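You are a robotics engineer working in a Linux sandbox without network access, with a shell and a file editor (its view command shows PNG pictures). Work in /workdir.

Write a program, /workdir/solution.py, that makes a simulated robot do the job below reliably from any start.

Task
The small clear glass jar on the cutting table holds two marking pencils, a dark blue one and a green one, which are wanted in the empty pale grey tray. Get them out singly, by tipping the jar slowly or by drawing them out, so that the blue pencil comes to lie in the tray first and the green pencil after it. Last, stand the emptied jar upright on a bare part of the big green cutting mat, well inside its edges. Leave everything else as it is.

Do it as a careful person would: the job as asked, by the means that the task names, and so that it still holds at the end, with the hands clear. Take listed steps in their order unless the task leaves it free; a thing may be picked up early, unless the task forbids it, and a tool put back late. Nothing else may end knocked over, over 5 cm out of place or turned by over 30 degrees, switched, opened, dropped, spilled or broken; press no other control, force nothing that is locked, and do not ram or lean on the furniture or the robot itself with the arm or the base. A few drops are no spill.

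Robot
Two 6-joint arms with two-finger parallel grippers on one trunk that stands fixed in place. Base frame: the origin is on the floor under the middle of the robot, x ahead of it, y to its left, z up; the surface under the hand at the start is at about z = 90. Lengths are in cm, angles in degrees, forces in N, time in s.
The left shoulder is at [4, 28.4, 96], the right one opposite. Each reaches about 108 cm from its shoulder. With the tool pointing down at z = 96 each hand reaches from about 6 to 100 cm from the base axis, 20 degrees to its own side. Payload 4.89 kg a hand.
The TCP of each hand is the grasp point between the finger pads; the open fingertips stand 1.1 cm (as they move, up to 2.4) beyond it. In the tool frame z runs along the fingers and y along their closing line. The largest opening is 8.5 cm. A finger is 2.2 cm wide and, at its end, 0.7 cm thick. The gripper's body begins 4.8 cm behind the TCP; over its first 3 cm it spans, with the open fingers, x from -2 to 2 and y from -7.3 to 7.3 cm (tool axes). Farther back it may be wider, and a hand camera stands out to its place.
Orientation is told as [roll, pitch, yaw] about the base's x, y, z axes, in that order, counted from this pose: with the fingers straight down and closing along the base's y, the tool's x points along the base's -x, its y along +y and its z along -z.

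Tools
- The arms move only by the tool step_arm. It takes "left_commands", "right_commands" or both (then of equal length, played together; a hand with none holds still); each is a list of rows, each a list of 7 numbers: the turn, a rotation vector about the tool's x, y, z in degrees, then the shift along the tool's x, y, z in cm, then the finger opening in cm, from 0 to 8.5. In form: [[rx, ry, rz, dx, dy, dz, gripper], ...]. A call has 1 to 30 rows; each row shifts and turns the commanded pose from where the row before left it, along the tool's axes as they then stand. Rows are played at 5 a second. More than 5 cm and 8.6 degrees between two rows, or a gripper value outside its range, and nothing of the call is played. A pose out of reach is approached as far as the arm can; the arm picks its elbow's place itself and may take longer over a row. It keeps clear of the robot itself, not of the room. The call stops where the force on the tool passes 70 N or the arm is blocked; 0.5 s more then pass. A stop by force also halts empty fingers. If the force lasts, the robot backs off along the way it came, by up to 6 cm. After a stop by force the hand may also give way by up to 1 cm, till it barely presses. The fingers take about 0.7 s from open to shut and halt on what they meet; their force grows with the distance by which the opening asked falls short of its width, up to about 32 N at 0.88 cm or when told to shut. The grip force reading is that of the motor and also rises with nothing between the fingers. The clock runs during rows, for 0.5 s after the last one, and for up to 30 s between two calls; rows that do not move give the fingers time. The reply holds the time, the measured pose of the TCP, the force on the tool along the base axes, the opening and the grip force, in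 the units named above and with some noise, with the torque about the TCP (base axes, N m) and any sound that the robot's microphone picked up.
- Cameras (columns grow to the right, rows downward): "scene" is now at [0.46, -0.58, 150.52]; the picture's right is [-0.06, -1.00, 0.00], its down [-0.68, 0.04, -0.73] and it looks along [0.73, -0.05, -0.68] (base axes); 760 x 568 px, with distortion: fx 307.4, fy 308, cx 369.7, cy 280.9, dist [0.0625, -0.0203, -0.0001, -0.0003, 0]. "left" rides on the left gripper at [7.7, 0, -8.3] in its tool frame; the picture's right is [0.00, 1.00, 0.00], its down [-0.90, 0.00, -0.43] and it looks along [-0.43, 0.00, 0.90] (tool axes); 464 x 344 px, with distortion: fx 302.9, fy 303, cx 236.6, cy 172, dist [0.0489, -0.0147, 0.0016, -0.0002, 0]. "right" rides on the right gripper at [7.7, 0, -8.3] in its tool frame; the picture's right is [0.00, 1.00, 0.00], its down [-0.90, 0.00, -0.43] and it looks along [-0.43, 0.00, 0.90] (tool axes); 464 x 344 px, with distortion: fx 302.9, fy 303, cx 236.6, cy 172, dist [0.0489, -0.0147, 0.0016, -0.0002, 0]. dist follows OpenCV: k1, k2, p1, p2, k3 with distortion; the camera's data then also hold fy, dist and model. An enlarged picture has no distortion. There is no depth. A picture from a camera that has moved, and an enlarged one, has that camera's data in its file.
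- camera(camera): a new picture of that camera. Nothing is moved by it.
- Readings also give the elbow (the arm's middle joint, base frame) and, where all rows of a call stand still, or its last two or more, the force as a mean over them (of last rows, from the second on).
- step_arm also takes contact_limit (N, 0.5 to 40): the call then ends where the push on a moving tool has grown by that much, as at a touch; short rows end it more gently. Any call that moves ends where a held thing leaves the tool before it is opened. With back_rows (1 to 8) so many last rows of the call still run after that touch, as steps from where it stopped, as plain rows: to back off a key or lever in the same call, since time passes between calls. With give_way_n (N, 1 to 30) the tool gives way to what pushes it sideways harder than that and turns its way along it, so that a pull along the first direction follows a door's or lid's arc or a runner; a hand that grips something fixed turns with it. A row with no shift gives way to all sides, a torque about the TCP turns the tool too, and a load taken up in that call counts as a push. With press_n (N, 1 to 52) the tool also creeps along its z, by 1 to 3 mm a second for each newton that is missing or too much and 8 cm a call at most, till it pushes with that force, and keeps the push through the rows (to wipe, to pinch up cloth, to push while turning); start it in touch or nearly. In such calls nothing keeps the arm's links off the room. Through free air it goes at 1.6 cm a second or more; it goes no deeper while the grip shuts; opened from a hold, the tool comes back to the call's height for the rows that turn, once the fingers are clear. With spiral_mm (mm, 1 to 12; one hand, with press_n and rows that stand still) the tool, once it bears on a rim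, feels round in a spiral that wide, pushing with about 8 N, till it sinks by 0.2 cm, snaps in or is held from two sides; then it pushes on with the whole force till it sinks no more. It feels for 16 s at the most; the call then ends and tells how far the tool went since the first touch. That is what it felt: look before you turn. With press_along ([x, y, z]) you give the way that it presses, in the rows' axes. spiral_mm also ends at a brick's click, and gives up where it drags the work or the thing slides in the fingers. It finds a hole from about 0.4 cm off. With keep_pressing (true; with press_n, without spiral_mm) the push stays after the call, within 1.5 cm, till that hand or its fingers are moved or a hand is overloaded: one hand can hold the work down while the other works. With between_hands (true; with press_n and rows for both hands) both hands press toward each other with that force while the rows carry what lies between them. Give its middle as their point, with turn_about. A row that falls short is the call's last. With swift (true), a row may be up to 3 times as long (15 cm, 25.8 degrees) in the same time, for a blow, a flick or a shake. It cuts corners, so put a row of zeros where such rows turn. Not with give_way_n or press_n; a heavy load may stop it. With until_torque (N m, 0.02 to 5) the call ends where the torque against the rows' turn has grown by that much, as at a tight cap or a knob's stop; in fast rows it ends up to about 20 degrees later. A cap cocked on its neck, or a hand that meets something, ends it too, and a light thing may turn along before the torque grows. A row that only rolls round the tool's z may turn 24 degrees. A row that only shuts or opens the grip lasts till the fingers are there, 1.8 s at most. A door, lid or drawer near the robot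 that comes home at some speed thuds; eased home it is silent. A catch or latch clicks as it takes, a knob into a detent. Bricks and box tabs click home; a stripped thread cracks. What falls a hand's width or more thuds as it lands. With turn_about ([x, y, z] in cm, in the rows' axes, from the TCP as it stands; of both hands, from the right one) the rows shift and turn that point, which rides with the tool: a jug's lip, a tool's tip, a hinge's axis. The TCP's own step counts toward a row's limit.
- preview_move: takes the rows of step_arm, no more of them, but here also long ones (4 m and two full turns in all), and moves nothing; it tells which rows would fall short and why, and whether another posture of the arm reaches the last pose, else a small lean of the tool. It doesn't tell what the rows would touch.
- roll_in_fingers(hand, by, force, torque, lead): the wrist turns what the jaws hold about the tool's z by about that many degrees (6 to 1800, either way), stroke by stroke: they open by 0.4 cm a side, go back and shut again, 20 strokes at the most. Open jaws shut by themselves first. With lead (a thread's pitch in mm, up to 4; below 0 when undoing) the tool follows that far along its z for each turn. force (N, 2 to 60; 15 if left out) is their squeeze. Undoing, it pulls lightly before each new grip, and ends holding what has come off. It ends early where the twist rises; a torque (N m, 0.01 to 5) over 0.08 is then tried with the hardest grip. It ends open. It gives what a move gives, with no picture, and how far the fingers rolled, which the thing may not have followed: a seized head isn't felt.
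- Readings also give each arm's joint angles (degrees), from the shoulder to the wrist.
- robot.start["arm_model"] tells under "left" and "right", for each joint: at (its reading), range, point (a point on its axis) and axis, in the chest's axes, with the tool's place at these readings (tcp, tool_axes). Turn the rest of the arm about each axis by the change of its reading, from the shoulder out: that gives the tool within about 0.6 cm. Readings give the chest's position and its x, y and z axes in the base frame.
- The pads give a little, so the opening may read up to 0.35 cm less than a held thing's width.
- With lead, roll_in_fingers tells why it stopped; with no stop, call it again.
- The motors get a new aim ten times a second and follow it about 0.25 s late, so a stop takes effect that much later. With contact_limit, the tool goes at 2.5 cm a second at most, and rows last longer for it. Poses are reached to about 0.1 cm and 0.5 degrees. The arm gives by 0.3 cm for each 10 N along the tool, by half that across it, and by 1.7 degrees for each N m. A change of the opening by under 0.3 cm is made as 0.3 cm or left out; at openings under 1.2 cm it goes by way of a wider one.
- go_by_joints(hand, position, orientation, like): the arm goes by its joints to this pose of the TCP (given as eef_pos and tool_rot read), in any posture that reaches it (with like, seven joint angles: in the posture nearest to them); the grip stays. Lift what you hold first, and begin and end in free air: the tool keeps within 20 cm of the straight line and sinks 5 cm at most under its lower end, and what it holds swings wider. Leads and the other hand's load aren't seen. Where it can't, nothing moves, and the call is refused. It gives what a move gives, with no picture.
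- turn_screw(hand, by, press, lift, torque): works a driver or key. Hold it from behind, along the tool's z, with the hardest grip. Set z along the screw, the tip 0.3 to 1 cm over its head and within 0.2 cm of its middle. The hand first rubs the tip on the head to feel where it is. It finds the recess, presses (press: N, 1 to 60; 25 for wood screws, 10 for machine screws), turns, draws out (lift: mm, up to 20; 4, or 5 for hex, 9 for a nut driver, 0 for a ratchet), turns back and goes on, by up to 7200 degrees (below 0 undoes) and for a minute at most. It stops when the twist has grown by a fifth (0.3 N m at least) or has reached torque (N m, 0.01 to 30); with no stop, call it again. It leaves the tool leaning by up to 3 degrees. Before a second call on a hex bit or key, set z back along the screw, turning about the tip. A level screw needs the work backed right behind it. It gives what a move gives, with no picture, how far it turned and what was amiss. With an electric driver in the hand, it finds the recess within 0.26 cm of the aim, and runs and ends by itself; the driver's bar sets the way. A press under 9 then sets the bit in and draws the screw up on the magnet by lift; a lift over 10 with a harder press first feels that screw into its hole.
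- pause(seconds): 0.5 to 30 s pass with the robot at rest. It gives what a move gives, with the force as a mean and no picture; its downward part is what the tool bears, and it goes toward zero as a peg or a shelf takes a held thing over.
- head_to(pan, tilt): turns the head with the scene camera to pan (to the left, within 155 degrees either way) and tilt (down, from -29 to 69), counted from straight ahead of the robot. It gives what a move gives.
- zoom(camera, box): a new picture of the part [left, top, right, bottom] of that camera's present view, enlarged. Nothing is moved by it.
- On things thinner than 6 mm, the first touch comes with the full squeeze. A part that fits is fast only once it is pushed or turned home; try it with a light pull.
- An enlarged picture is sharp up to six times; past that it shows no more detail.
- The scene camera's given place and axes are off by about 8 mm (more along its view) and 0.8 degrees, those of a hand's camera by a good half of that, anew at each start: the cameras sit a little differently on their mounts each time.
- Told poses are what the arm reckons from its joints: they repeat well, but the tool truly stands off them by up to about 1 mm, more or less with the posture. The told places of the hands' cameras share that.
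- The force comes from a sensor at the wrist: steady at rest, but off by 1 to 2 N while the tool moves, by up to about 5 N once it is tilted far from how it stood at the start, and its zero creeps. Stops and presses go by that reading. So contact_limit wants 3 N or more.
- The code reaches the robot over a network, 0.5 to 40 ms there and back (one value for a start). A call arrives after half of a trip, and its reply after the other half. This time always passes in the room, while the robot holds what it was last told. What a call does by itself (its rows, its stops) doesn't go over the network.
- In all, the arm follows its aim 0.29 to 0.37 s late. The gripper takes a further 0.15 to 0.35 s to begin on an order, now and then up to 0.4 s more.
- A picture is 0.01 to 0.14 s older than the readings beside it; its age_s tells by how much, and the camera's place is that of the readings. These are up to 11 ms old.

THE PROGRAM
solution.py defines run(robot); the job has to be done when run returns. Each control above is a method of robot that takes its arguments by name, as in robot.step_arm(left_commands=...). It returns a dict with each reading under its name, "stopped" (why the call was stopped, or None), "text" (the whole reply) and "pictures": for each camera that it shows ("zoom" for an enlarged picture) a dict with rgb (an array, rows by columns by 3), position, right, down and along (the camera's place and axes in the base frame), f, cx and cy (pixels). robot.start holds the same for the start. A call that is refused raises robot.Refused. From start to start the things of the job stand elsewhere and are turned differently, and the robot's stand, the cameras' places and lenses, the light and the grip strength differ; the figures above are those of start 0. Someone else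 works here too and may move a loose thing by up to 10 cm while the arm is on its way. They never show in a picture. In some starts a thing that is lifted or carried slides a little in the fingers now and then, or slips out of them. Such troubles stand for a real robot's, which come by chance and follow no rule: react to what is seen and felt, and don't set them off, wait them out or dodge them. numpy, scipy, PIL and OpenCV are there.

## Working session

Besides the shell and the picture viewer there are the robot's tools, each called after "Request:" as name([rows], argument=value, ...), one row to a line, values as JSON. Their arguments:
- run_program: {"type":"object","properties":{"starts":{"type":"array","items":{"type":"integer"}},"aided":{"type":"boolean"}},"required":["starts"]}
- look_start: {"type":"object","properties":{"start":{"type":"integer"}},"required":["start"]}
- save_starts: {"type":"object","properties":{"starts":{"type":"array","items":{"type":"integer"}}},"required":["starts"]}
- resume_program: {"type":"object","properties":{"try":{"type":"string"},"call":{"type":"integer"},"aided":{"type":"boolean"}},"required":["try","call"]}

Start 0 reads:
time: 0.0
left_eef_pos: [51.73, 21.62, 119.34]
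left_tool_rot: [0.0, 0.0, 0.0]
left_wrist_force: [0.0, 0.0, 0.0]
left_torque: [0.0, 0.0, 0.0]
left_gripper_width: 8.51
left_grip_force: 0.1
left_joint angles: [8.5, -0.9, 0.0, 83.4, 82.6, 90.0, 8.5]
left_elbow: [5.3, 41.41, 138.51]
right_eef_pos: [50.15, -25.03, 119.78]
right_tool_rot: [0.0, -0.2, -0.1]
right_wrist_force: [0.0, 0.0, 0.0]
right_torque: [0.0, 0.0, 0.0]
right_gripper_width: 8.51
right_grip_force: 0.1
right_joint angles: [4.6, -4.7, 0.0, 86.5, 82.0, 90.0, 4.7]
right_elbow: [2.51, -41.61, 138.4]
chest position: [-0.0, 0.0, 96.0]
chest axes: [[1.0, -0.0004, 0.0], [0.0004, 1.0, 0.0], [0.0, 0.0, 1.0]]
head pan, tilt: [-3.6, 42.7]
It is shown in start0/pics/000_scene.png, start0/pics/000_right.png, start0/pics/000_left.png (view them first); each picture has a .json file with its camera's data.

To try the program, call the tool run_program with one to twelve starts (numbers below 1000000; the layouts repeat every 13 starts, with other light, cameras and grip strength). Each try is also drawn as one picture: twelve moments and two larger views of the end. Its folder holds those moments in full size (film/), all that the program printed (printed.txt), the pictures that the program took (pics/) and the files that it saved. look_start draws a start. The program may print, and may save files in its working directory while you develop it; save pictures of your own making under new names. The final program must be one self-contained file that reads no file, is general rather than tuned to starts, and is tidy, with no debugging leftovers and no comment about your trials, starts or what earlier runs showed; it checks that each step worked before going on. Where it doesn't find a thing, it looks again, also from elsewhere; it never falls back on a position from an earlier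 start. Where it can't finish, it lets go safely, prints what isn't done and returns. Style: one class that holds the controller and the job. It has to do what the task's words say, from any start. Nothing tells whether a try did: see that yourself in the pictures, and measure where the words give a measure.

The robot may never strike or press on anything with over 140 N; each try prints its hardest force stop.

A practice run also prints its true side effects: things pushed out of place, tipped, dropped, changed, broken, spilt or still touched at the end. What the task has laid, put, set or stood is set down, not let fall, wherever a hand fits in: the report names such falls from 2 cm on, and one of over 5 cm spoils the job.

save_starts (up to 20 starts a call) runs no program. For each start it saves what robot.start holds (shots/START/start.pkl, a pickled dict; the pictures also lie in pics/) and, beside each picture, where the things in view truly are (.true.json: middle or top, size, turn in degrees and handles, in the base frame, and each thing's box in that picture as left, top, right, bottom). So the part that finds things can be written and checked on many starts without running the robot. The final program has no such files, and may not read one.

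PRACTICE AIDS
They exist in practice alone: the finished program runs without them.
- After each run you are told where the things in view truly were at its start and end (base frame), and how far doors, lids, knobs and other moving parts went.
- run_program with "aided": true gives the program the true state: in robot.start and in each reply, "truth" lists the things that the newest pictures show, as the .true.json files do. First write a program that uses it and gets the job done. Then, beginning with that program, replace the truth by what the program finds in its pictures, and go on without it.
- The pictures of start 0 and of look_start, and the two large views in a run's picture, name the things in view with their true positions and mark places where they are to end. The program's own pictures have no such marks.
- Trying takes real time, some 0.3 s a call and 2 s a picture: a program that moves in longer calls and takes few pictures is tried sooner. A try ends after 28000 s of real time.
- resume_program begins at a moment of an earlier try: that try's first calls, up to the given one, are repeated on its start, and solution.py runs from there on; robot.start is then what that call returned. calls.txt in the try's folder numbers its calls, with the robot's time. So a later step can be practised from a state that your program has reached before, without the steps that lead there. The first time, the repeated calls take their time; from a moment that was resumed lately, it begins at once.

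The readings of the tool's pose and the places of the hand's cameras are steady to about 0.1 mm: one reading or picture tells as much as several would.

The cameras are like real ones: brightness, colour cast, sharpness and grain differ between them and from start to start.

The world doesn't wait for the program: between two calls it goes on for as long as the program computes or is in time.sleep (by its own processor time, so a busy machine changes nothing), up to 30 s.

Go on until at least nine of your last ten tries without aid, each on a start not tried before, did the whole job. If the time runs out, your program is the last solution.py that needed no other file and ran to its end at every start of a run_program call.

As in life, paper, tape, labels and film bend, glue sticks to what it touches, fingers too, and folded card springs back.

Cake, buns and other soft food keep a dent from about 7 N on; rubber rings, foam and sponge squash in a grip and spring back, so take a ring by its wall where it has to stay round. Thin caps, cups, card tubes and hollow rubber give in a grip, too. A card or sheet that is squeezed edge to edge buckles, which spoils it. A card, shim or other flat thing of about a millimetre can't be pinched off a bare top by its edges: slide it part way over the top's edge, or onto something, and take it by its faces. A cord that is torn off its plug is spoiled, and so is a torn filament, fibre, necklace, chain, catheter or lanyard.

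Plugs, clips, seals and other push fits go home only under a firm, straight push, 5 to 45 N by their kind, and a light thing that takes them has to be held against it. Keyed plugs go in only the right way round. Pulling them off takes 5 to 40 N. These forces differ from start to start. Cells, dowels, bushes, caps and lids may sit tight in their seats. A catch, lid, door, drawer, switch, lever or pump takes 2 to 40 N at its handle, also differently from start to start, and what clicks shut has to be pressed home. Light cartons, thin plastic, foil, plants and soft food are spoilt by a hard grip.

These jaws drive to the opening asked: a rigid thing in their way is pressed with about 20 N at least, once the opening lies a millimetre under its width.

```bash
cd /workdir && ls -laR . | head -50 && cat start0/pics/*.json && nproc && free -g && python3 -c "import cv2, scipy, numpy; print(cv2.__version__, scipy.__version__, numpy.__version__)"
```

```text
.:
total 16
drwxr-xr-x  4 agent agent 4096 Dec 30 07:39 .
drwxr-xr-x 22 root  root  4096 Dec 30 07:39 ..
drwxr-xr-x  2 agent agent 4096 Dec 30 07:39 pics
drwxr-xr-x  3 agent agent 4096 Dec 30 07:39 start0

./pics:
total 8
drwxr-xr-x 2 agent agent 4096 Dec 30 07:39 .
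drwxr-xr-x 4 agent agent 4096 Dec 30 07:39 ..

./start0:
total 12
drwxr-xr-x 3 agent agent 4096 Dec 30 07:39 .
drwxr-xr-x 4 agent agent 4096 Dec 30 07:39 ..
drwxr-xr-x 2 agent agent 4096 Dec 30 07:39 pics

./start0/pics:
total 1116
drwxr-xr-x 2 agent agent   4096 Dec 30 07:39 .
drwxr-xr-x 3 agent agent   4096 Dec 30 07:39 ..
-rw-r--r-- 1 agent agent    267 Jan  1  1970 000_left.json
-rw-r--r-- 1 agent agent 209624 Jan  1  1970 000_left.png
-rw-r--r-- 1 agent agent    274 Jan  1  1970 000_right.json
-rw-r--r-- 1 agent agent 249797 Jan  1  1970 000_right.png
-rw-r--r-- 1 agent agent    274 Jan  1  1970 000_scene.json
-rw-r--r-- 1 agent agent 656190 Jan  1  1970 000_scene.png
{"position": [44.07, 21.61, 127.73], "right": [-0.0001, 1.0, 0.0001], "down": [0.903, 0.0, 0.4297], "along": [0.4297, 0.0001, -0.903], "f": 302.9, "cx": 236.6, "cy": 172.0, "fy": 303.0, "dist": [0.0489, -0.0147, 0.0016, -0.0002, 0], "model": "radial", "age_s": 0.027}{"position": [42.32, -25.13, 128.06], "right": [0.0012, 1.0, -0.0001], "down": [0.9017, -0.001, 0.4324], "along": [0.4324, -0.0007, -0.9017], "f": 302.9, "cx": 236.6, "cy": 172.0, "fy": 303.0, "dist": [0.0489, -0.0147, 0.0016, -0.0002, 0], "model": "radial", "age_s": 0.033}{"position": [0.46, -0.58, 150.52], "right": [-0.064, -0.9979, 0.0], "down": [-0.6769, 0.0434, -0.7348], "along": [0.7333, -0.047, -0.6783], "f": 307.4, "cx": 369.7, "cy": 280.9, "fy": 308.0, "dist": [0.0625, -0.0203, -0.0001, -0.0003, 0], "model": "radial", "age_s": 0.048}2
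               total        used        free      shared  buff/cache   available
Mem:               3           0           3           0           0           3
Swap:              0           0           0
4.12.0 1.16.1 2.3.5
```

View /workdir/start0/pics/000_scene.png

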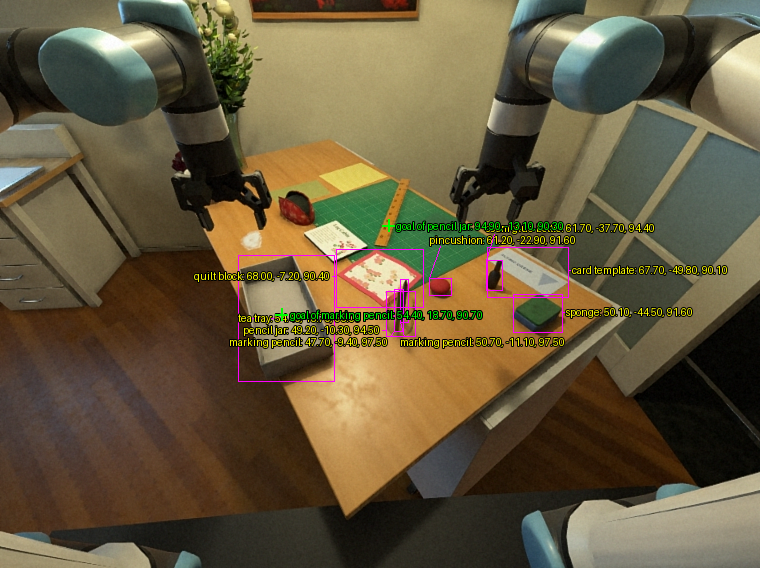

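View /workdir/start0/pics/000_right.png

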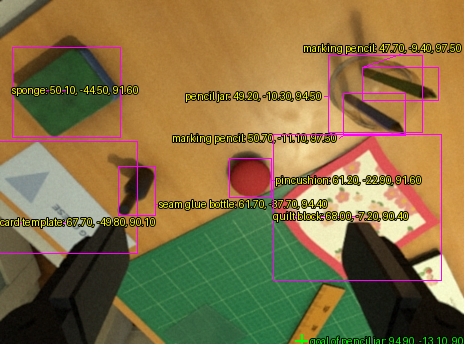

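View /workdir/start0/pics/000_left.png

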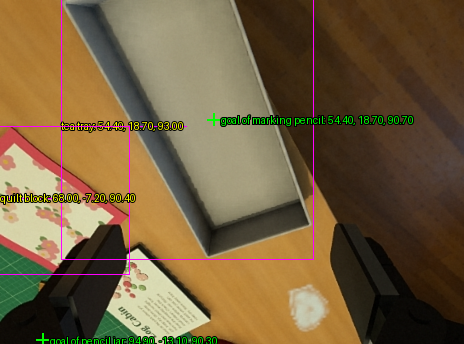

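Request:
save_starts(starts=[0,1,2,3,4,5,6,7,8,9,10,11,12,13,14,15,16,17,18,19])

```text
shots/0: start.pkl, pics/000_scene.true.json, pics/000_right.true.json, pics/000_left.true.json
shots/1: start.pkl, pics/000_scene.true.json, pics/000_right.true.json, pics/000_left.true.json
shots/2: start.pkl, pics/000_scene.true.json, pics/000_right.true.json, pics/000_left.true.json
shots/3: start.pkl, pics/000_scene.true.json, pics/000_right.true.json, pics/000_left.true.json
shots/4: start.pkl, pics/000_scene.true.json, pics/000_right.true.json, pics/000_left.true.json
shots/5: start.pkl, pics/000_scene.true.json, pics/000_right.true.json, pics/000_left.true.json
shots/6: start.pkl, pics/000_scene.true.json, pics/000_right.true.json, pics/000_left.true.json
shots/7: start.pkl, pics/000_scene.true.json, pics/000_right.true.json, pics/000_left.true.json
shots/8: start.pkl, pics/000_scene.true.json, pics/000_right.true.json, pics/000_left.true.json
shots/9: start.pkl, pics/000_scene.true.json, pics/000_right.true.json, pics/000_left.true.json
shots/10: start.pkl, pics/000_scene.true.json, pics/000_right.true.json, pics/000_left.true.json
shots/11: start.pkl, pics/000_scene.true.json, pics/000_right.true.json, pics/000_left.true.json
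shots/12: start.pkl, pics/000_scene.true.json, pics/000_right.true.json, pics/000_left.true.json
shots/13: start.pkl, pics/000_scene.true.json, pics/000_right.true.json, pics/000_left.true.json
shots/14: start.pkl, pics/000_scene.true.json, pics/000_right.true.json, pics/000_left.true.json
shots/15: start.pkl, pics/000_scene.true.json, pics/000_right.true.json, pics/000_left.true.json
shots/16: start.pkl, pics/000_scene.true.json, pics/000_right.true.json, pics/000_left.true.json
shots/17: start.pkl, pics/000_scene.true.json, pics/000_right.true.json, pics/000_left.true.json
shots/18: start.pkl, pics/000_scene.true.json, pics/000_right.true.json, pics/000_left.true.json
shots/19: start.pkl, pics/000_scene.true.json, pics/000_right.true.json, pics/000_left.true.json
```

```bash
cd /workdir && ls shots/0 shots/0/pics && cat shots/0/pics/000_scene.true.json && python3 -c "
import pickle
d=pickle.load(open('shots/0/start.pkl','rb'))
for k,v in d.items():
    if k=='pictures':
        for c,p in v.items():
            print(c,{a:(b.shape if a=='rgb' else b) for a,b in p.items()})
    else: print(repr(k),repr(v))
"
```

```text
shots/0:
pics
start.pkl

shots/0/pics:
000_left.json
000_left.png
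000_left.true.json
000_right.json
000_right.png
000_right.true.json
000_scene.json
000_scene.png
000_scene.true.json
{"time_s": 0.0, "things": [{"name": "marking pencil", "centre": [50.7, -11.1, 97.5], "size": [1.2, 1.2, 14.0], "yaw": -50.0, "tilt": 0, "foot_top_z": [90.5, 104.5], "box": [400, 279, 408, 322]}, {"name": "tea tray", "centre": [54.4, 18.7, 93.0], "size": [33.0, 15.0, 6.0], "yaw": -159.0, "tilt": 0, "foot_top_z": [90.0, 96.0], "box": [238, 255, 334, 381]}, {"name": "marking pencil", "centre": [47.7, -9.4, 97.5], "size": [1.2, 1.2, 14.0], "yaw": 100.0, "tilt": 0, "foot_top_z": [90.5, 104.5], "box": [394, 289, 403, 331]}, {"name": "pencil jar", "centre": [49.2, -10.3, 94.5], "size": [6.8, 6.8, 9.0], "yaw": -150.0, "tilt": 0, "foot_top_z": [90.0, 99.0], "box": [386, 291, 415, 336]}, {"name": "craft mat", "top": [94.9, -13.1, 90.3], "size": [56.0, 40.0], "yaw": -150.0}, {"name": "pincushion", "centre": [61.2, -22.9, 91.6], "size": [5.8, 5.5, 3.2], "yaw": -150.0, "tilt": 0, "foot_top_z": [90.0, 93.2], "box": [429, 278, 451, 295]}, {"name": "seam glue bottle", "centre": [61.7, -37.7, 94.4], "size": [3.0, 3.0, 8.8], "yaw": -150.0, "tilt": 0, "foot_top_z": [90.0, 98.8], "box": [486, 260, 502, 290]}, {"name": "sponge", "centre": [50.1, -44.5, 91.6], "corners": [[49.7, -49.9, 91.7], [54.9, -46.8, 90.3], [50.4, -39.1, 90.3], [45.2, -42.1, 90.3]], "top_z": 93.2, "box": [513, 294, 562, 332]}, {"name": "quilt block", "centre": [68.0, -7.2, 90.4], "corners": [[66.6, -19.4, 90.5], [80.4, -6.8, 90.6], [69.2, 5.7, 90.2], [55.4, -6.9, 90.2]], "top_z": 90.6, "own_corners": [[69.2, 5.7, 90.2], [55.4, -6.9, 90.2], [66.6, -19.4, 90.5], [80.4, -6.8, 90.6]], "lies_open": 1.0, "box": [336, 249, 423, 307]}, {"name": "card template", "centre": [67.7, -49.8, 90.1], "size": [20.0, 10.0,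 0.2], "yaw": -149.0, "tilt": 0, "foot_top_z": [90.0, 90.1], "box": [487, 247, 568, 297]}]}'stopped' None
'text' 'time: 0.0\nleft_eef_pos: [51.73, 21.62, 119.34]\nleft_tool_rot: [0.0, 0.0, 0.0]\nleft_wrist_force: [0.0, 0.0, 0.0]\nleft_torque: [0.0, 0.0, 0.0]\nleft_gripper_width: 8.51\nleft_grip_force: 0.1\nleft_joint angles: [8.5, -0.9, 0.0, 83.4, 82.6, 90.0, 8.5]\nleft_elbow: [5.3, 41.41, 138.51]\nright_eef_pos: [50.15, -25.03, 119.78]\nright_tool_rot: [0.0, -0.2, -0.1]\nright_wrist_force: [0.0, 0.0, 0.0]\nright_torque: [0.0, 0.0, 0.0]\nright_gripper_width: 8.51\nright_grip_force: 0.1\nright_joint angles: [4.6, -4.7, 0.0, 86.5, 82.0, 90.0, 4.7]\nright_elbow: [2.51, -41.61, 138.4]\nchest position: [-0.0, 0.0, 96.0]\nchest axes: [[1.0, -0.0004, 0.0], [0.0004, 1.0, 0.0], [0.0, 0.0, 1.0]]\nhead pan, tilt: [-3.6, 42.7]'
'time' 0.0
'left_eef_pos' [51.73, 21.62, 119.34]
'left_tool_rot' [0.0, 0.0, 0.0]
'left_wrist_force' [0.0, 0.0, 0.0]
'left_torque' [0.0, 0.0, 0.0]
'left_gripper_width' 8.51
'left_grip_force' 0.1
'left_joint angles' [8.5, -0.9, 0.0, 83.4, 82.6, 90.0, 8.5]
'left_elbow' [5.3, 41.41, 138.51]
'right_eef_pos' [50.15, -25.03, 119.78]
'right_tool_rot' [0.0, -0.2, -0.1]
'right_wrist_force' [0.0, 0.0, 0.0]
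'right_torque' [0.0, 0.0, 0.0]
'right_gripper_width' 8.51
'right_grip_force' 0.1
'right_joint angles' [4.6, -4.7, 0.0, 86.5, 82.0, 90.0, 4.7]
'right_elbow' [2.51, -41.61, 138.4]
'chest position' [-0.0, 0.0, 96.0]
'chest axes' [[1.0, -0.0004, 0.0], [0.0004, 1.0, 0.0], [0.0, 0.0, 1.0]]
'head pan, tilt' [-3.6, 42.7]
scene {'position': array([  0.46,  -0.58, 150.52]), 'right': array([-0.064 , -0.9979,  0.    ]), 'down': array([-0.6769,  0.0434, -0.7348]), 'along': array([ 0.7333, -0.047 , -0.6783]), 'f': 307.4, 'cx': 369.7, 'cy': 280.9, 'fy': 308.0, 'dist': array([ 0.0625, -0.0203, -0.0001, -0.0003,  0.    ]), 'model': 'radial', 'age_s': 0.048, 'rgb': (568, 760, 3)}
right {'position': array([ 42.32, -25.13, 128.06]), 'right': array([ 1.2e-03,  1.0e+00, -1.0e-04]), 'down': array([ 0.9017, -0.001 ,  0.4324]), 'along': array([ 4.324e-01, -7.000e-04, -9.017e-01]), 'f': 302.9, 'cx': 236.6, 'cy': 172.0, 'fy': 303.0, 'dist': array([ 0.0489, -0.0147,  0.0016, -0.0002,  0.    ]), 'model': 'radial', 'age_s': 0.033, 'rgb': (344, 464, 3)}
left {'position': array([ 44.07,  21.61, 127.73]), 'right': array([-1.e-04,  1.e+00,  1.e-04]), 'down': array([0.903 , 0.    , 0.4297]), 'along': array([ 4.297e-01,  1.000e-04, -9.030e-01]), 'f': 302.9, 'cx': 236.6, 'cy': 172.0, 'fy': 303.0, 'dist': array([ 0.0489, -0.0147,  0.0016, -0.0002,  0.    ]), 'model': 'radial', 'age_s': 0.027, 'rgb': (344, 464, 3)}
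'arm_model' {'left': {'at': [8.47, -0.86, 0.0, 83.43, 82.56, 90.01, 8.47], 'range': [[-170.0, 170.0], [-95.0, 112.0], [0.0, 0.0], [2.0, 164.0], [-66.0, 273.0], [-170.0, 170.0], [-175.0, 175.0]], 'point': [[6.0, 42.0, 0.0], [3.97, 28.35, 0.0], [3.97, 28.35, 0.0], [5.26, 41.4, 42.5], [43.71, 35.67, 47.57], [41.84, 23.11, 47.57], [51.73, 21.64, 37.57]], 'axis': [[0.0, 0.0, -1.0], [0.1473, 0.9891, 0.0], [0.0, 0.0, 0.0], [0.1473, 0.9891, 0.0], [-0.1473, -0.9891, 0.0], [0.9891, -0.1473, -0.0002], [0.0002, -0.0001, 1.0]], 'slides': [False, False, False, False, False, False, False], 'tcp': [51.73, 21.64, 23.36], 'tool_axes': [[-1.0, 0.0001, 0.0002], [0.0001, 1.0, 0.0001], [-0.0002, 0.0001, -1.0]]}, 'right': {'at': [4.58, -4.7, 0.0, 86.5, 81.96, 90.0, 4.65], 'range': [[-170.0, 170.0], [-95.0, 112.0], [0.0, 0.0], [2.0, 164.0], [-66.0, 273.0], [-170.0, 170.0], [-175.0, 175.0]], 'point': [[6.0, -42.0, 0.0], [4.9, -28.24, 0.0], [4.9, -28.24, 0.0], [2.47, -41.58, 42.36], [41.15, -38.48, 47.95], [40.13, -25.82, 47.95], [50.13, -25.02, 37.98]], 'axis': [[0.0, 0.0, 1.0], [-0.0799, 0.9968, 0.0], [0.0, 0.0, 0.0], [-0.0799, 0.9968, 0.0], [0.0799, -0.9968, 0.0], [-0.9968, -0.0799, -0.0028], [0.0028, 0.0003, -1.0]], 'slides': [False, False, False, False, False, False, False], 'tcp': [50.17, -25.02, 23.77], 'tool_axes': [[-1.0, 0.0012, -0.0028], [0.0012, 1.0, 0.0003], [0.0028, 0.0003, -1.0]]}}
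```

```bash
cd /workdir && mkdir -p dev && cat > dev/mont.py <<'E'
import cv2, numpy as np, sys
def mont(imgs, cols, out, scale=1):
    h=max(i.shape[0] for i in imgs); w=max(i.shape[1] for i in imgs)
    rows=(len(imgs)+cols-1)//cols
    M=np.zeros((rows*h,cols*w,3),np.uint8)
    for k,i in enumerate(imgs):
        M[(k//cols)*h:(k//cols)*h+i.shape[0],(k%cols)*w:(k%cols)*w+i.shape[1]]=i
    if scale!=1: M=cv2.resize(M,None,fx=scale,fy=scale,interpolation=cv2.INTER_AREA if scale<1 else cv2.INTER_CUBIC)
    cv2.imwrite(out,M)
if __name__=='__main__':
    mont([cv2.imread(f) for f in sys.argv[4:]],int(sys.argv[2]),sys.argv[1],float(sys.argv[3]))
E
python3 dev/mont.py dev/a.png 2 1 shots/{1,2,3,4}/pics/000_scene.png
python3 dev/mont.py dev/b.png 2 1 shots/{5,6,7,8}/pics/000_scene.png
python3 dev/mont.py dev/c.png 2 1 shots/{9,10,11,12}/pics/000_scene.png
python3 - <<'E'
import json,pickle
for s in range(20):
    d=pickle.load(open(f'shots/{s}/start.pkl','rb'))
    print(s,d['left_eef_pos'],d['right_eef_pos'],d['head pan, tilt'],d['chest position'],d['pictures']['scene']['position'],d['pictures']['scene']['f'],d['pictures']['left']['f'],d['pictures']['left']['rgb'].shape)
    t=json.load(open(f'shots/{s}/pics/000_scene.true.json'))['things']
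    for x in t:
        if x['name'] in('marking pencil','tea tray','pencil jar','craft mat'): print('   ',x['name'],x.get('centre',x.get('top')),x['size'],x['yaw'],x.get('tilt'),x.get('foot_top_z'))
    print('    others',[x['name'] for x in t if x['name'] not in('marking pencil','tea tray','pencil jar','craft mat')])
E
```

```text
0 [51.73, 21.62, 119.34] [50.15, -25.03, 119.78] [-3.6, 42.7] [-0.0, 0.0, 96.0] [  0.46  -0.58 150.52] 307.4 302.9 (344, 464, 3)
    marking pencil [50.7, -11.1, 97.5] [1.2, 1.2, 14.0] -50.0 0 [90.5, 104.5]
    tea tray [54.4, 18.7, 93.0] [33.0, 15.0, 6.0] -159.0 0 [90.0, 96.0]
    marking pencil [47.7, -9.4, 97.5] [1.2, 1.2, 14.0] 100.0 0 [90.5, 104.5]
    pencil jar [49.2, -10.3, 94.5] [6.8, 6.8, 9.0] -150.0 0 [90.0, 99.0]
    craft mat [94.9, -13.1, 90.3] [56.0, 40.0] -150.0 None None
    others ['pincushion', 'seam glue bottle', 'sponge', 'quilt block', 'card template']
1 [44.71, 15.7, 124.37] [42.85, -20.39, 126.63] [1.1, 42.8] [0.01, -0.01, 96.0] [  0.47   0.18 150.51] 304.7 302.9 (344, 464, 3)
    marking pencil [35.8, -5.2, 97.5] [1.2, 1.2, 14.0] 16.0 0 [90.5, 104.5]
    tea tray [48.9, 21.0, 93.0] [33.0, 15.0, 6.0] 55.0 0 [90.0, 96.0]
    marking pencil [33.0, -7.2, 97.5] [1.2, 1.2, 14.0] 166.0 0 [90.5, 104.5]
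    pencil jar [34.4, -6.2, 94.5] [6.8, 6.8, 9.0] -84.0 0 [90.0, 99.0]
    craft mat [89.9, -8.1, 90.3] [56.0, 40.0] -150.0 None None
    others ['pincushion', 'seam glue bottle', 'sponge', 'quilt block']
2 [44.93, 15.18, 120.75] [49.71, -26.0, 124.47] [0.9, 39.7] [-0.01, 0.02, 95.99] [7.30e-01 1.50e-01 1.51e+02] 373.9 302.9 (344, 464, 3)
    marking pencil [45.3, -12.9, 97.5] [1.2, 1.2, 14.0] 15.0 0 [90.5, 104.5]
    tea tray [51.4, 23.0, 93.0] [33.0, 15.0, 6.0] 95.0 0 [90.0, 96.0]
    marking pencil [42.5, -14.8, 97.5] [1.2, 1.2, 14.0] 165.0 0 [90.5, 104.5]
    pencil jar [43.9, -13.8, 94.5] [6.8, 6.8, 9.0] -85.0 0 [90.0, 99.0]
    craft mat [89.9, -8.1, 90.3] [56.0, 40.0] -150.0 None None
    others ['seam glue bottle', 'pincushion', 'sponge', 'quilt block', 'card template']
3 [42.76, 20.52, 127.44] [44.64, -16.09, 120.93] [11.2, 46.6] [0.01, -0.0, 96.01] [-5.0000e-02  1.6900e+00  1.4992e+02] 388.6 302.9 (344, 464, 3)
    marking pencil [44.0, -6.1, 97.5] [1.2, 1.2, 14.0] -38.0 0 [90.5, 104.5]
    tea tray [50.6, 27.7, 93.0] [33.0, 15.0, 6.0] -132.0 0 [90.0, 96.0]
    marking pencil [40.8, -5.1, 97.5] [1.2, 1.2, 14.0] 112.0 0 [90.5, 104.5]
    pencil jar [42.4, -5.6, 94.5] [6.8, 6.8, 9.0] -138.0 0 [90.0, 99.0]
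    craft mat [89.9, -3.1, 90.3] [56.0, 40.0] -150.0 None None
    others ['pincushion', 'seam glue bottle', 'sponge', 'quilt block', 'card template']
4 [45.05, 14.7, 119.6] [52.81, -18.86, 117.2] [-7.8, 45.7] [0.01, 0.0, 96.01] [ 1.3000e-01 -1.1900e+00  1.5006e+02] 298.8 302.9 (344, 464, 3)
    marking pencil [45.0, -5.1, 97.5] [1.2, 1.2, 14.0] -14.0 0 [90.5, 104.5]
    tea tray [58.8, 22.7, 93.0] [33.0, 15.0, 6.0] -93.0 0 [90.0, 96.0]
    marking pencil [41.6, -5.5, 97.5] [1.2, 1.2, 14.0] 136.0 0 [90.5, 104.5]
    pencil jar [43.3, -5.3, 94.5] [6.8, 6.8, 9.0] -114.0 0 [90.0, 99.0]
    craft mat [89.9, -13.1, 90.3] [56.0, 40.0] -150.0 None None
    others ['pincushion', 'seam glue bottle', 'quilt block', 'sponge', 'card template']
5 [45.56, 13.33, 122.7] [44.98, -33.48, 122.77] [4.1, 43.0] [0.01, 0.01, 96.0] [  0.43   0.65 150.48] 323.1 302.9 (344, 464, 3)
    marking pencil [44.1, -16.4, 97.5] [1.2, 1.2, 14.0] 2.0 0 [90.5, 104.5]
    tea tray [49.6, 16.4, 93.0] [33.0, 15.0, 6.0] -80.0 0 [90.0, 96.0]
    marking pencil [40.9, -17.6, 97.5] [1.2, 1.2, 14.0] 152.0 0 [90.5, 104.5]
    pencil jar [42.5, -17.0, 94.5] [6.8, 6.8, 9.0] -98.0 0 [90.0, 99.0]
    craft mat [89.9, -13.1, 90.3] [56.0, 40.0] -150.0 None None
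    others ['seam glue bottle', 'sponge', 'pincushion', 'card template', 'quilt block']
6 [37.28, 10.79, 125.64] [54.79, -29.61, 117.91] [-4.7, 48.6] [0.01, 0.01, 96.01] [-1.1000e-01 -7.0000e-01  1.4962e+02] 300.5 302.9 (344, 464, 3)
    marking pencil [41.5, -12.7, 97.5] [1.2, 1.2, 14.0] -80.0 0 [90.5, 104.5]
    tea tray [47.1, 12.2, 93.0] [33.0, 15.0, 6.0] 13.0 0 [90.0, 96.0]
    marking pencil [39.7, -9.7, 97.5] [1.2, 1.2, 14.0] 70.0 0 [90.5, 104.5]
    pencil jar [40.6, -11.2, 94.5] [6.8, 6.8, 9.0] -180.0 0 [90.0, 99.0]
    craft mat [89.9, -13.1, 90.3] [56.0, 40.0] -150.0 None None
    others ['seam glue bottle', 'pincushion', 'sponge', 'card template', 'quilt block', 'acrylic template']
7 [52.67, 19.25, 119.47] [51.59, -21.99, 117.54] [-2.0, 42.2] [0.01, -0.01, 95.98] [  0.52  -0.32 150.6 ] 318.1 302.9 (344, 464, 3)
    marking pencil [50.1, -12.5, 97.5] [1.2, 1.2, 14.0] -45.0 0 [90.5, 104.5]
    tea tray [56.2, 22.4, 93.1] [33.0, 15.0, 6.0] -77.0 1 [89.9, 96.3]
    marking pencil [47.1, -11.1, 97.5] [1.2, 1.2, 14.0] 105.0 0 [90.5, 104.5]
    pencil jar [48.6, -11.8, 94.5] [6.8, 6.8, 9.0] -145.0 0 [90.0, 99.0]
    craft mat [94.9, -8.1, 90.3] [56.0, 40.0] -150.0 None None
    others ['pincushion', 'seam glue bottle', 'sponge', 'quilt block', 'card template', 'pattern booklet']
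8 [35.73, 15.09, 126.82] [45.38, -13.86, 120.21] [13.7, 52.0] [-0.01, 0.02, 95.99] [ -0.68   1.92 149.12] 325.4 302.9 (344, 464, 3)
    marking pencil [45.0, -3.0, 97.5] [1.2, 1.2, 14.0] -21.0 0 [90.5, 104.5]
    tea tray [52.4, 25.4, 93.0] [33.0, 15.0, 6.0] -130.0 0 [90.0, 96.0]
    marking pencil [41.6, -3.0, 97.5] [1.2, 1.2, 14.0] 129.0 0 [90.5, 104.5]
    pencil jar [43.3, -3.0, 94.5] [6.8, 6.8, 9.0] -121.0 0 [90.0, 99.0]
    craft mat [94.9, -3.1, 90.3] [56.0, 40.0] -150.0 None None
    others ['pincushion', 'seam glue bottle', 'sponge', 'quilt block']
9 [35.91, 14.63, 126.61] [43.91, -17.9, 125.46] [-4.4, 46.3] [0.02, 0.01, 96.0] [ 1.2000e-01 -6.8000e-01  1.4996e+02] 290.9 302.9 (344, 464, 3)
    marking pencil [46.7, -1.0, 97.5] [1.2, 1.2, 14.0] -72.0 0 [90.5, 104.5]
    tea tray [49.7, 22.8, 93.0] [33.0, 15.0, 6.0] -144.0 0 [90.0, 96.0]
    marking pencil [44.5, 1.7, 97.5] [1.2, 1.2, 14.0] 78.0 0 [90.5, 104.5]
    pencil jar [45.6, 0.4, 94.5] [6.8, 6.8, 9.0] -172.0 0 [90.0, 99.0]
    craft mat [89.9, -8.1, 90.3] [56.0, 40.0] -150.0 None None
    others ['pincushion', 'seam glue bottle', 'sponge', 'quilt block']
10 [37.53, 9.98, 125.73] [51.26, -28.21, 122.95] [2.5, 49.1] [0.02, 0.02, 96.02] [ -0.15   0.37 149.54] 320.5 302.9 (344, 464, 3)
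    marking pencil [38.6, -10.5, 97.5] [1.2, 1.2, 14.0] -70.0 0 [90.5, 104.5]
    tea tray [48.1, 25.1, 93.0] [33.0, 15.0, 6.0] -166.0 0 [90.0, 96.0]
    marking pencil [36.4, -7.9, 97.5] [1.2, 1.2, 14.0] 80.0 0 [90.5, 104.5]
    pencil jar [37.5, -9.2, 94.5] [6.8, 6.8, 9.0] -170.0 0 [90.0, 99.0]
    craft mat [89.9, -8.1, 90.3] [56.0, 40.0] -150.0 None None
    others ['seam glue bottle', 'pincushion', 'sponge', 'card template', 'quilt block']
11 [52.84, 18.73, 119.21] [51.24, -28.14, 119.18] [12.0, 40.1] [-0.0, -0.02, 95.99] [  0.49   1.94 150.94] 298.2 302.9 (344, 464, 3)
    marking pencil [41.8, -7.8, 97.5] [1.2, 1.2, 14.0] -36.0 0 [90.5, 104.5]
    tea tray [46.8, 19.1, 93.0] [33.0, 15.0, 6.0] 134.0 0 [90.0, 96.0]
    marking pencil [38.6, -6.8, 97.5] [1.2, 1.2, 14.0] 114.0 0 [90.5, 104.5]
    pencil jar [40.2, -7.3, 94.5] [6.8, 6.8, 9.0] -136.0 0 [90.0, 99.0]
    craft mat [89.9, -8.1, 90.3] [56.0, 40.0] -150.0 None None
    others ['seam glue bottle', 'pincushion', 'sponge', 'card template', 'quilt block', 'pattern booklet']
12 [37.13, 11.48, 126.72] [49.78, -25.85, 122.25] [-0.9, 51.1] [0.01, 0.01, 96.0] [-3.5000e-01 -1.3000e-01  1.4925e+02] 382.8 302.9 (344, 464, 3)
    marking pencil [43.6, -6.5, 97.5] [1.2, 1.2, 14.0] -79.0 0 [90.5, 104.5]
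    tea tray [46.1, 18.3, 93.0] [33.0, 15.0, 6.0] -165.0 0 [90.0, 96.0]
    marking pencil [41.8, -3.6, 97.5] [1.2, 1.2, 14.0] 71.0 0 [90.5, 104.5]
    pencil jar [42.7, -5.0, 94.5] [6.8, 6.8, 9.0] -179.0 0 [90.0, 99.0]
    craft mat [89.9, -8.1, 90.3] [56.0, 40.0] -150.0 None None
    others ['seam glue bottle', 'pincushion', 'sponge', 'card template', 'quilt block']
13 [36.75, 12.44, 128.03] [40.98, -23.77, 126.71] [4.7, 40.7] [-0.01, -0.01, 96.01] [  0.61   0.75 150.84] 372.9 302.9 (344, 464, 3)
    marking pencil [50.7, -11.1, 97.5] [1.2, 1.2, 14.0] -50.0 0 [90.5, 104.5]
    tea tray [54.4, 18.7, 93.0] [33.0, 15.0, 6.0] -159.0 0 [90.0, 96.0]
    marking pencil [47.7, -9.4, 97.5] [1.2, 1.2, 14.0] 100.0 0 [90.5, 104.5]
    pencil jar [49.2, -10.3, 94.5] [6.8, 6.8, 9.0] -150.0 0 [90.0, 99.0]
    craft mat [94.9, -13.1, 90.3] [56.0, 40.0] -150.0 None None
    others ['pincushion', 'seam glue bottle', 'sponge']
14 [52.57, 19.41, 119.79] [44.72, -15.85, 120.96] [-2.1, 53.0] [-0.01, 0.0, 95.98] [ -0.57  -0.29 148.97] 326.5 302.9 (344, 464, 3)
    marking pencil [35.8, -5.2, 97.5] [1.2, 1.2, 14.0] 16.0 0 [90.5, 104.5]
    tea tray [48.9, 21.0, 93.0] [33.0, 15.0, 6.0] 55.0 0 [90.0, 96.0]
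    marking pencil [33.0, -7.2, 97.5] [1.2, 1.2, 14.0] 166.0 0 [90.5, 104.5]
    pencil jar [34.4, -6.2, 94.5] [6.8, 6.8, 9.0] -84.0 0 [90.0, 99.0]
    craft mat [89.9, -8.1, 90.3] [56.0, 40.0] -150.0 None None
    others ['pincushion', 'seam glue bottle', 'sponge', 'quilt block', 'pattern booklet']
15 [44.84, 15.33, 123.51] [43.13, -19.72, 126.46] [6.2, 38.6] [0.01, -0.0, 96.0] [  0.76   1.02 151.19] 317.8 302.9 (344, 464, 3)
    marking pencil [45.3, -12.9, 97.5] [1.2, 1.2, 14.0] 15.0 0 [90.5, 104.5]
    tea tray [51.4, 23.0, 93.0] [33.0, 15.0, 6.0] 95.0 0 [90.0, 96.0]
    marking pencil [42.5, -14.8, 97.5] [1.2, 1.2, 14.0] 165.0 0 [90.5, 104.5]
    pencil jar [43.9, -13.8, 94.5] [6.8, 6.8, 9.0] -85.0 0 [90.0, 99.0]
    craft mat [89.9, -8.1, 90.3] [56.0, 40.0] -150.0 None None
    others ['pincushion', 'seam glue bottle', 'sponge', 'quilt block']
16 [49.14, 26.99, 124.65] [44.91, -15.39, 121.49] [10.2, 46.9] [-0.0, 0.01, 96.0] [-4.0000e-02  1.5400e+00  1.4988e+02] 363.4 302.9 (344, 464, 3)
    marking pencil [44.0, -6.1, 97.5] [1.2, 1.2, 14.0] -38.0 0 [90.5, 104.5]
    tea tray [50.6, 27.7, 93.0] [33.0, 15.0, 6.0] -132.0 0 [90.0, 96.0]
    marking pencil [40.8, -5.1, 97.5] [1.2, 1.2, 14.0] 112.0 0 [90.5, 104.5]
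    pencil jar [42.4, -5.6, 94.5] [6.8, 6.8, 9.0] -138.0 0 [90.0, 99.0]
    craft mat [89.9, -3.1, 90.3] [56.0, 40.0] -150.0 None None
    others ['pincushion', 'seam glue bottle', 'sponge', 'quilt block', 'card template']
17 [49.93, 25.51, 123.49] [51.77, -21.57, 119.26] [6.4, 37.3] [0.01, 0.02, 96.01] [  0.84   1.06 151.39] 290.9 302.9 (344, 464, 3)
    marking pencil [45.0, -5.1, 97.5] [1.2, 1.2, 14.0] -14.0 0 [90.5, 104.5]
    tea tray [58.8, 22.7, 93.0] [33.0, 15.0, 6.0] -93.0 0 [90.0, 96.0]
    marking pencil [41.6, -5.5, 97.5] [1.2, 1.2, 14.0] 136.0 0 [90.5, 104.5]
    pencil jar [43.3, -5.3, 94.5] [6.8, 6.8, 9.0] -114.0 0 [90.0, 99.0]
    craft mat [89.9, -13.1, 90.3] [56.0, 40.0] -150.0 None None
    others ['pincushion', 'seam glue bottle', 'quilt block', 'sponge', 'card template']
18 [38.39, 5.63, 127.95] [48.19, -28.7, 122.04] [5.1, 36.0] [-0.0, -0.0, 96.0] [  0.96   0.85 151.62] 314.8 302.9 (344, 464, 3)
    marking pencil [44.1, -16.4, 97.5] [1.2, 1.2, 14.0] 2.0 0 [90.5, 104.5]
    tea tray [49.6, 16.4, 93.0] [33.0, 15.0, 6.0] -80.0 0 [90.0, 96.0]
    marking pencil [40.9, -17.6, 97.5] [1.2, 1.2, 14.0] 152.0 0 [90.5, 104.5]
    pencil jar [42.5, -17.0, 94.5] [6.8, 6.8, 9.0] -98.0 0 [90.0, 99.0]
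    craft mat [89.9, -13.1, 90.3] [56.0, 40.0] -150.0 None None
    others ['seam glue bottle', 'pincushion', 'sponge', 'card template', 'quilt block']
19 [38.09, 7.21, 124.32] [40.85, -24.09, 126.11] [5.2, 55.2] [-0.01, -0.01, 96.01] [ -0.84   0.7  148.68] 311.0 302.9 (344, 464, 3)
    marking pencil [41.5, -12.7, 97.5] [1.2, 1.2, 14.0] -80.0 0 [90.5, 104.5]
    tea tray [47.1, 12.2, 93.0] [33.0, 15.0, 6.0] 13.0 0 [90.0, 96.0]
    marking pencil [39.7, -9.7, 97.5] [1.2, 1.2, 14.0] 70.0 0 [90.5, 104.5]
    pencil jar [40.6, -11.2, 94.5] [6.8, 6.8, 9.0] -180.0 0 [90.0, 99.0]
    craft mat [89.9, -13.1, 90.3] [56.0, 40.0] -150.0 None None
    others ['pincushion', 'seam glue bottle', 'sponge', 'quilt block']
```

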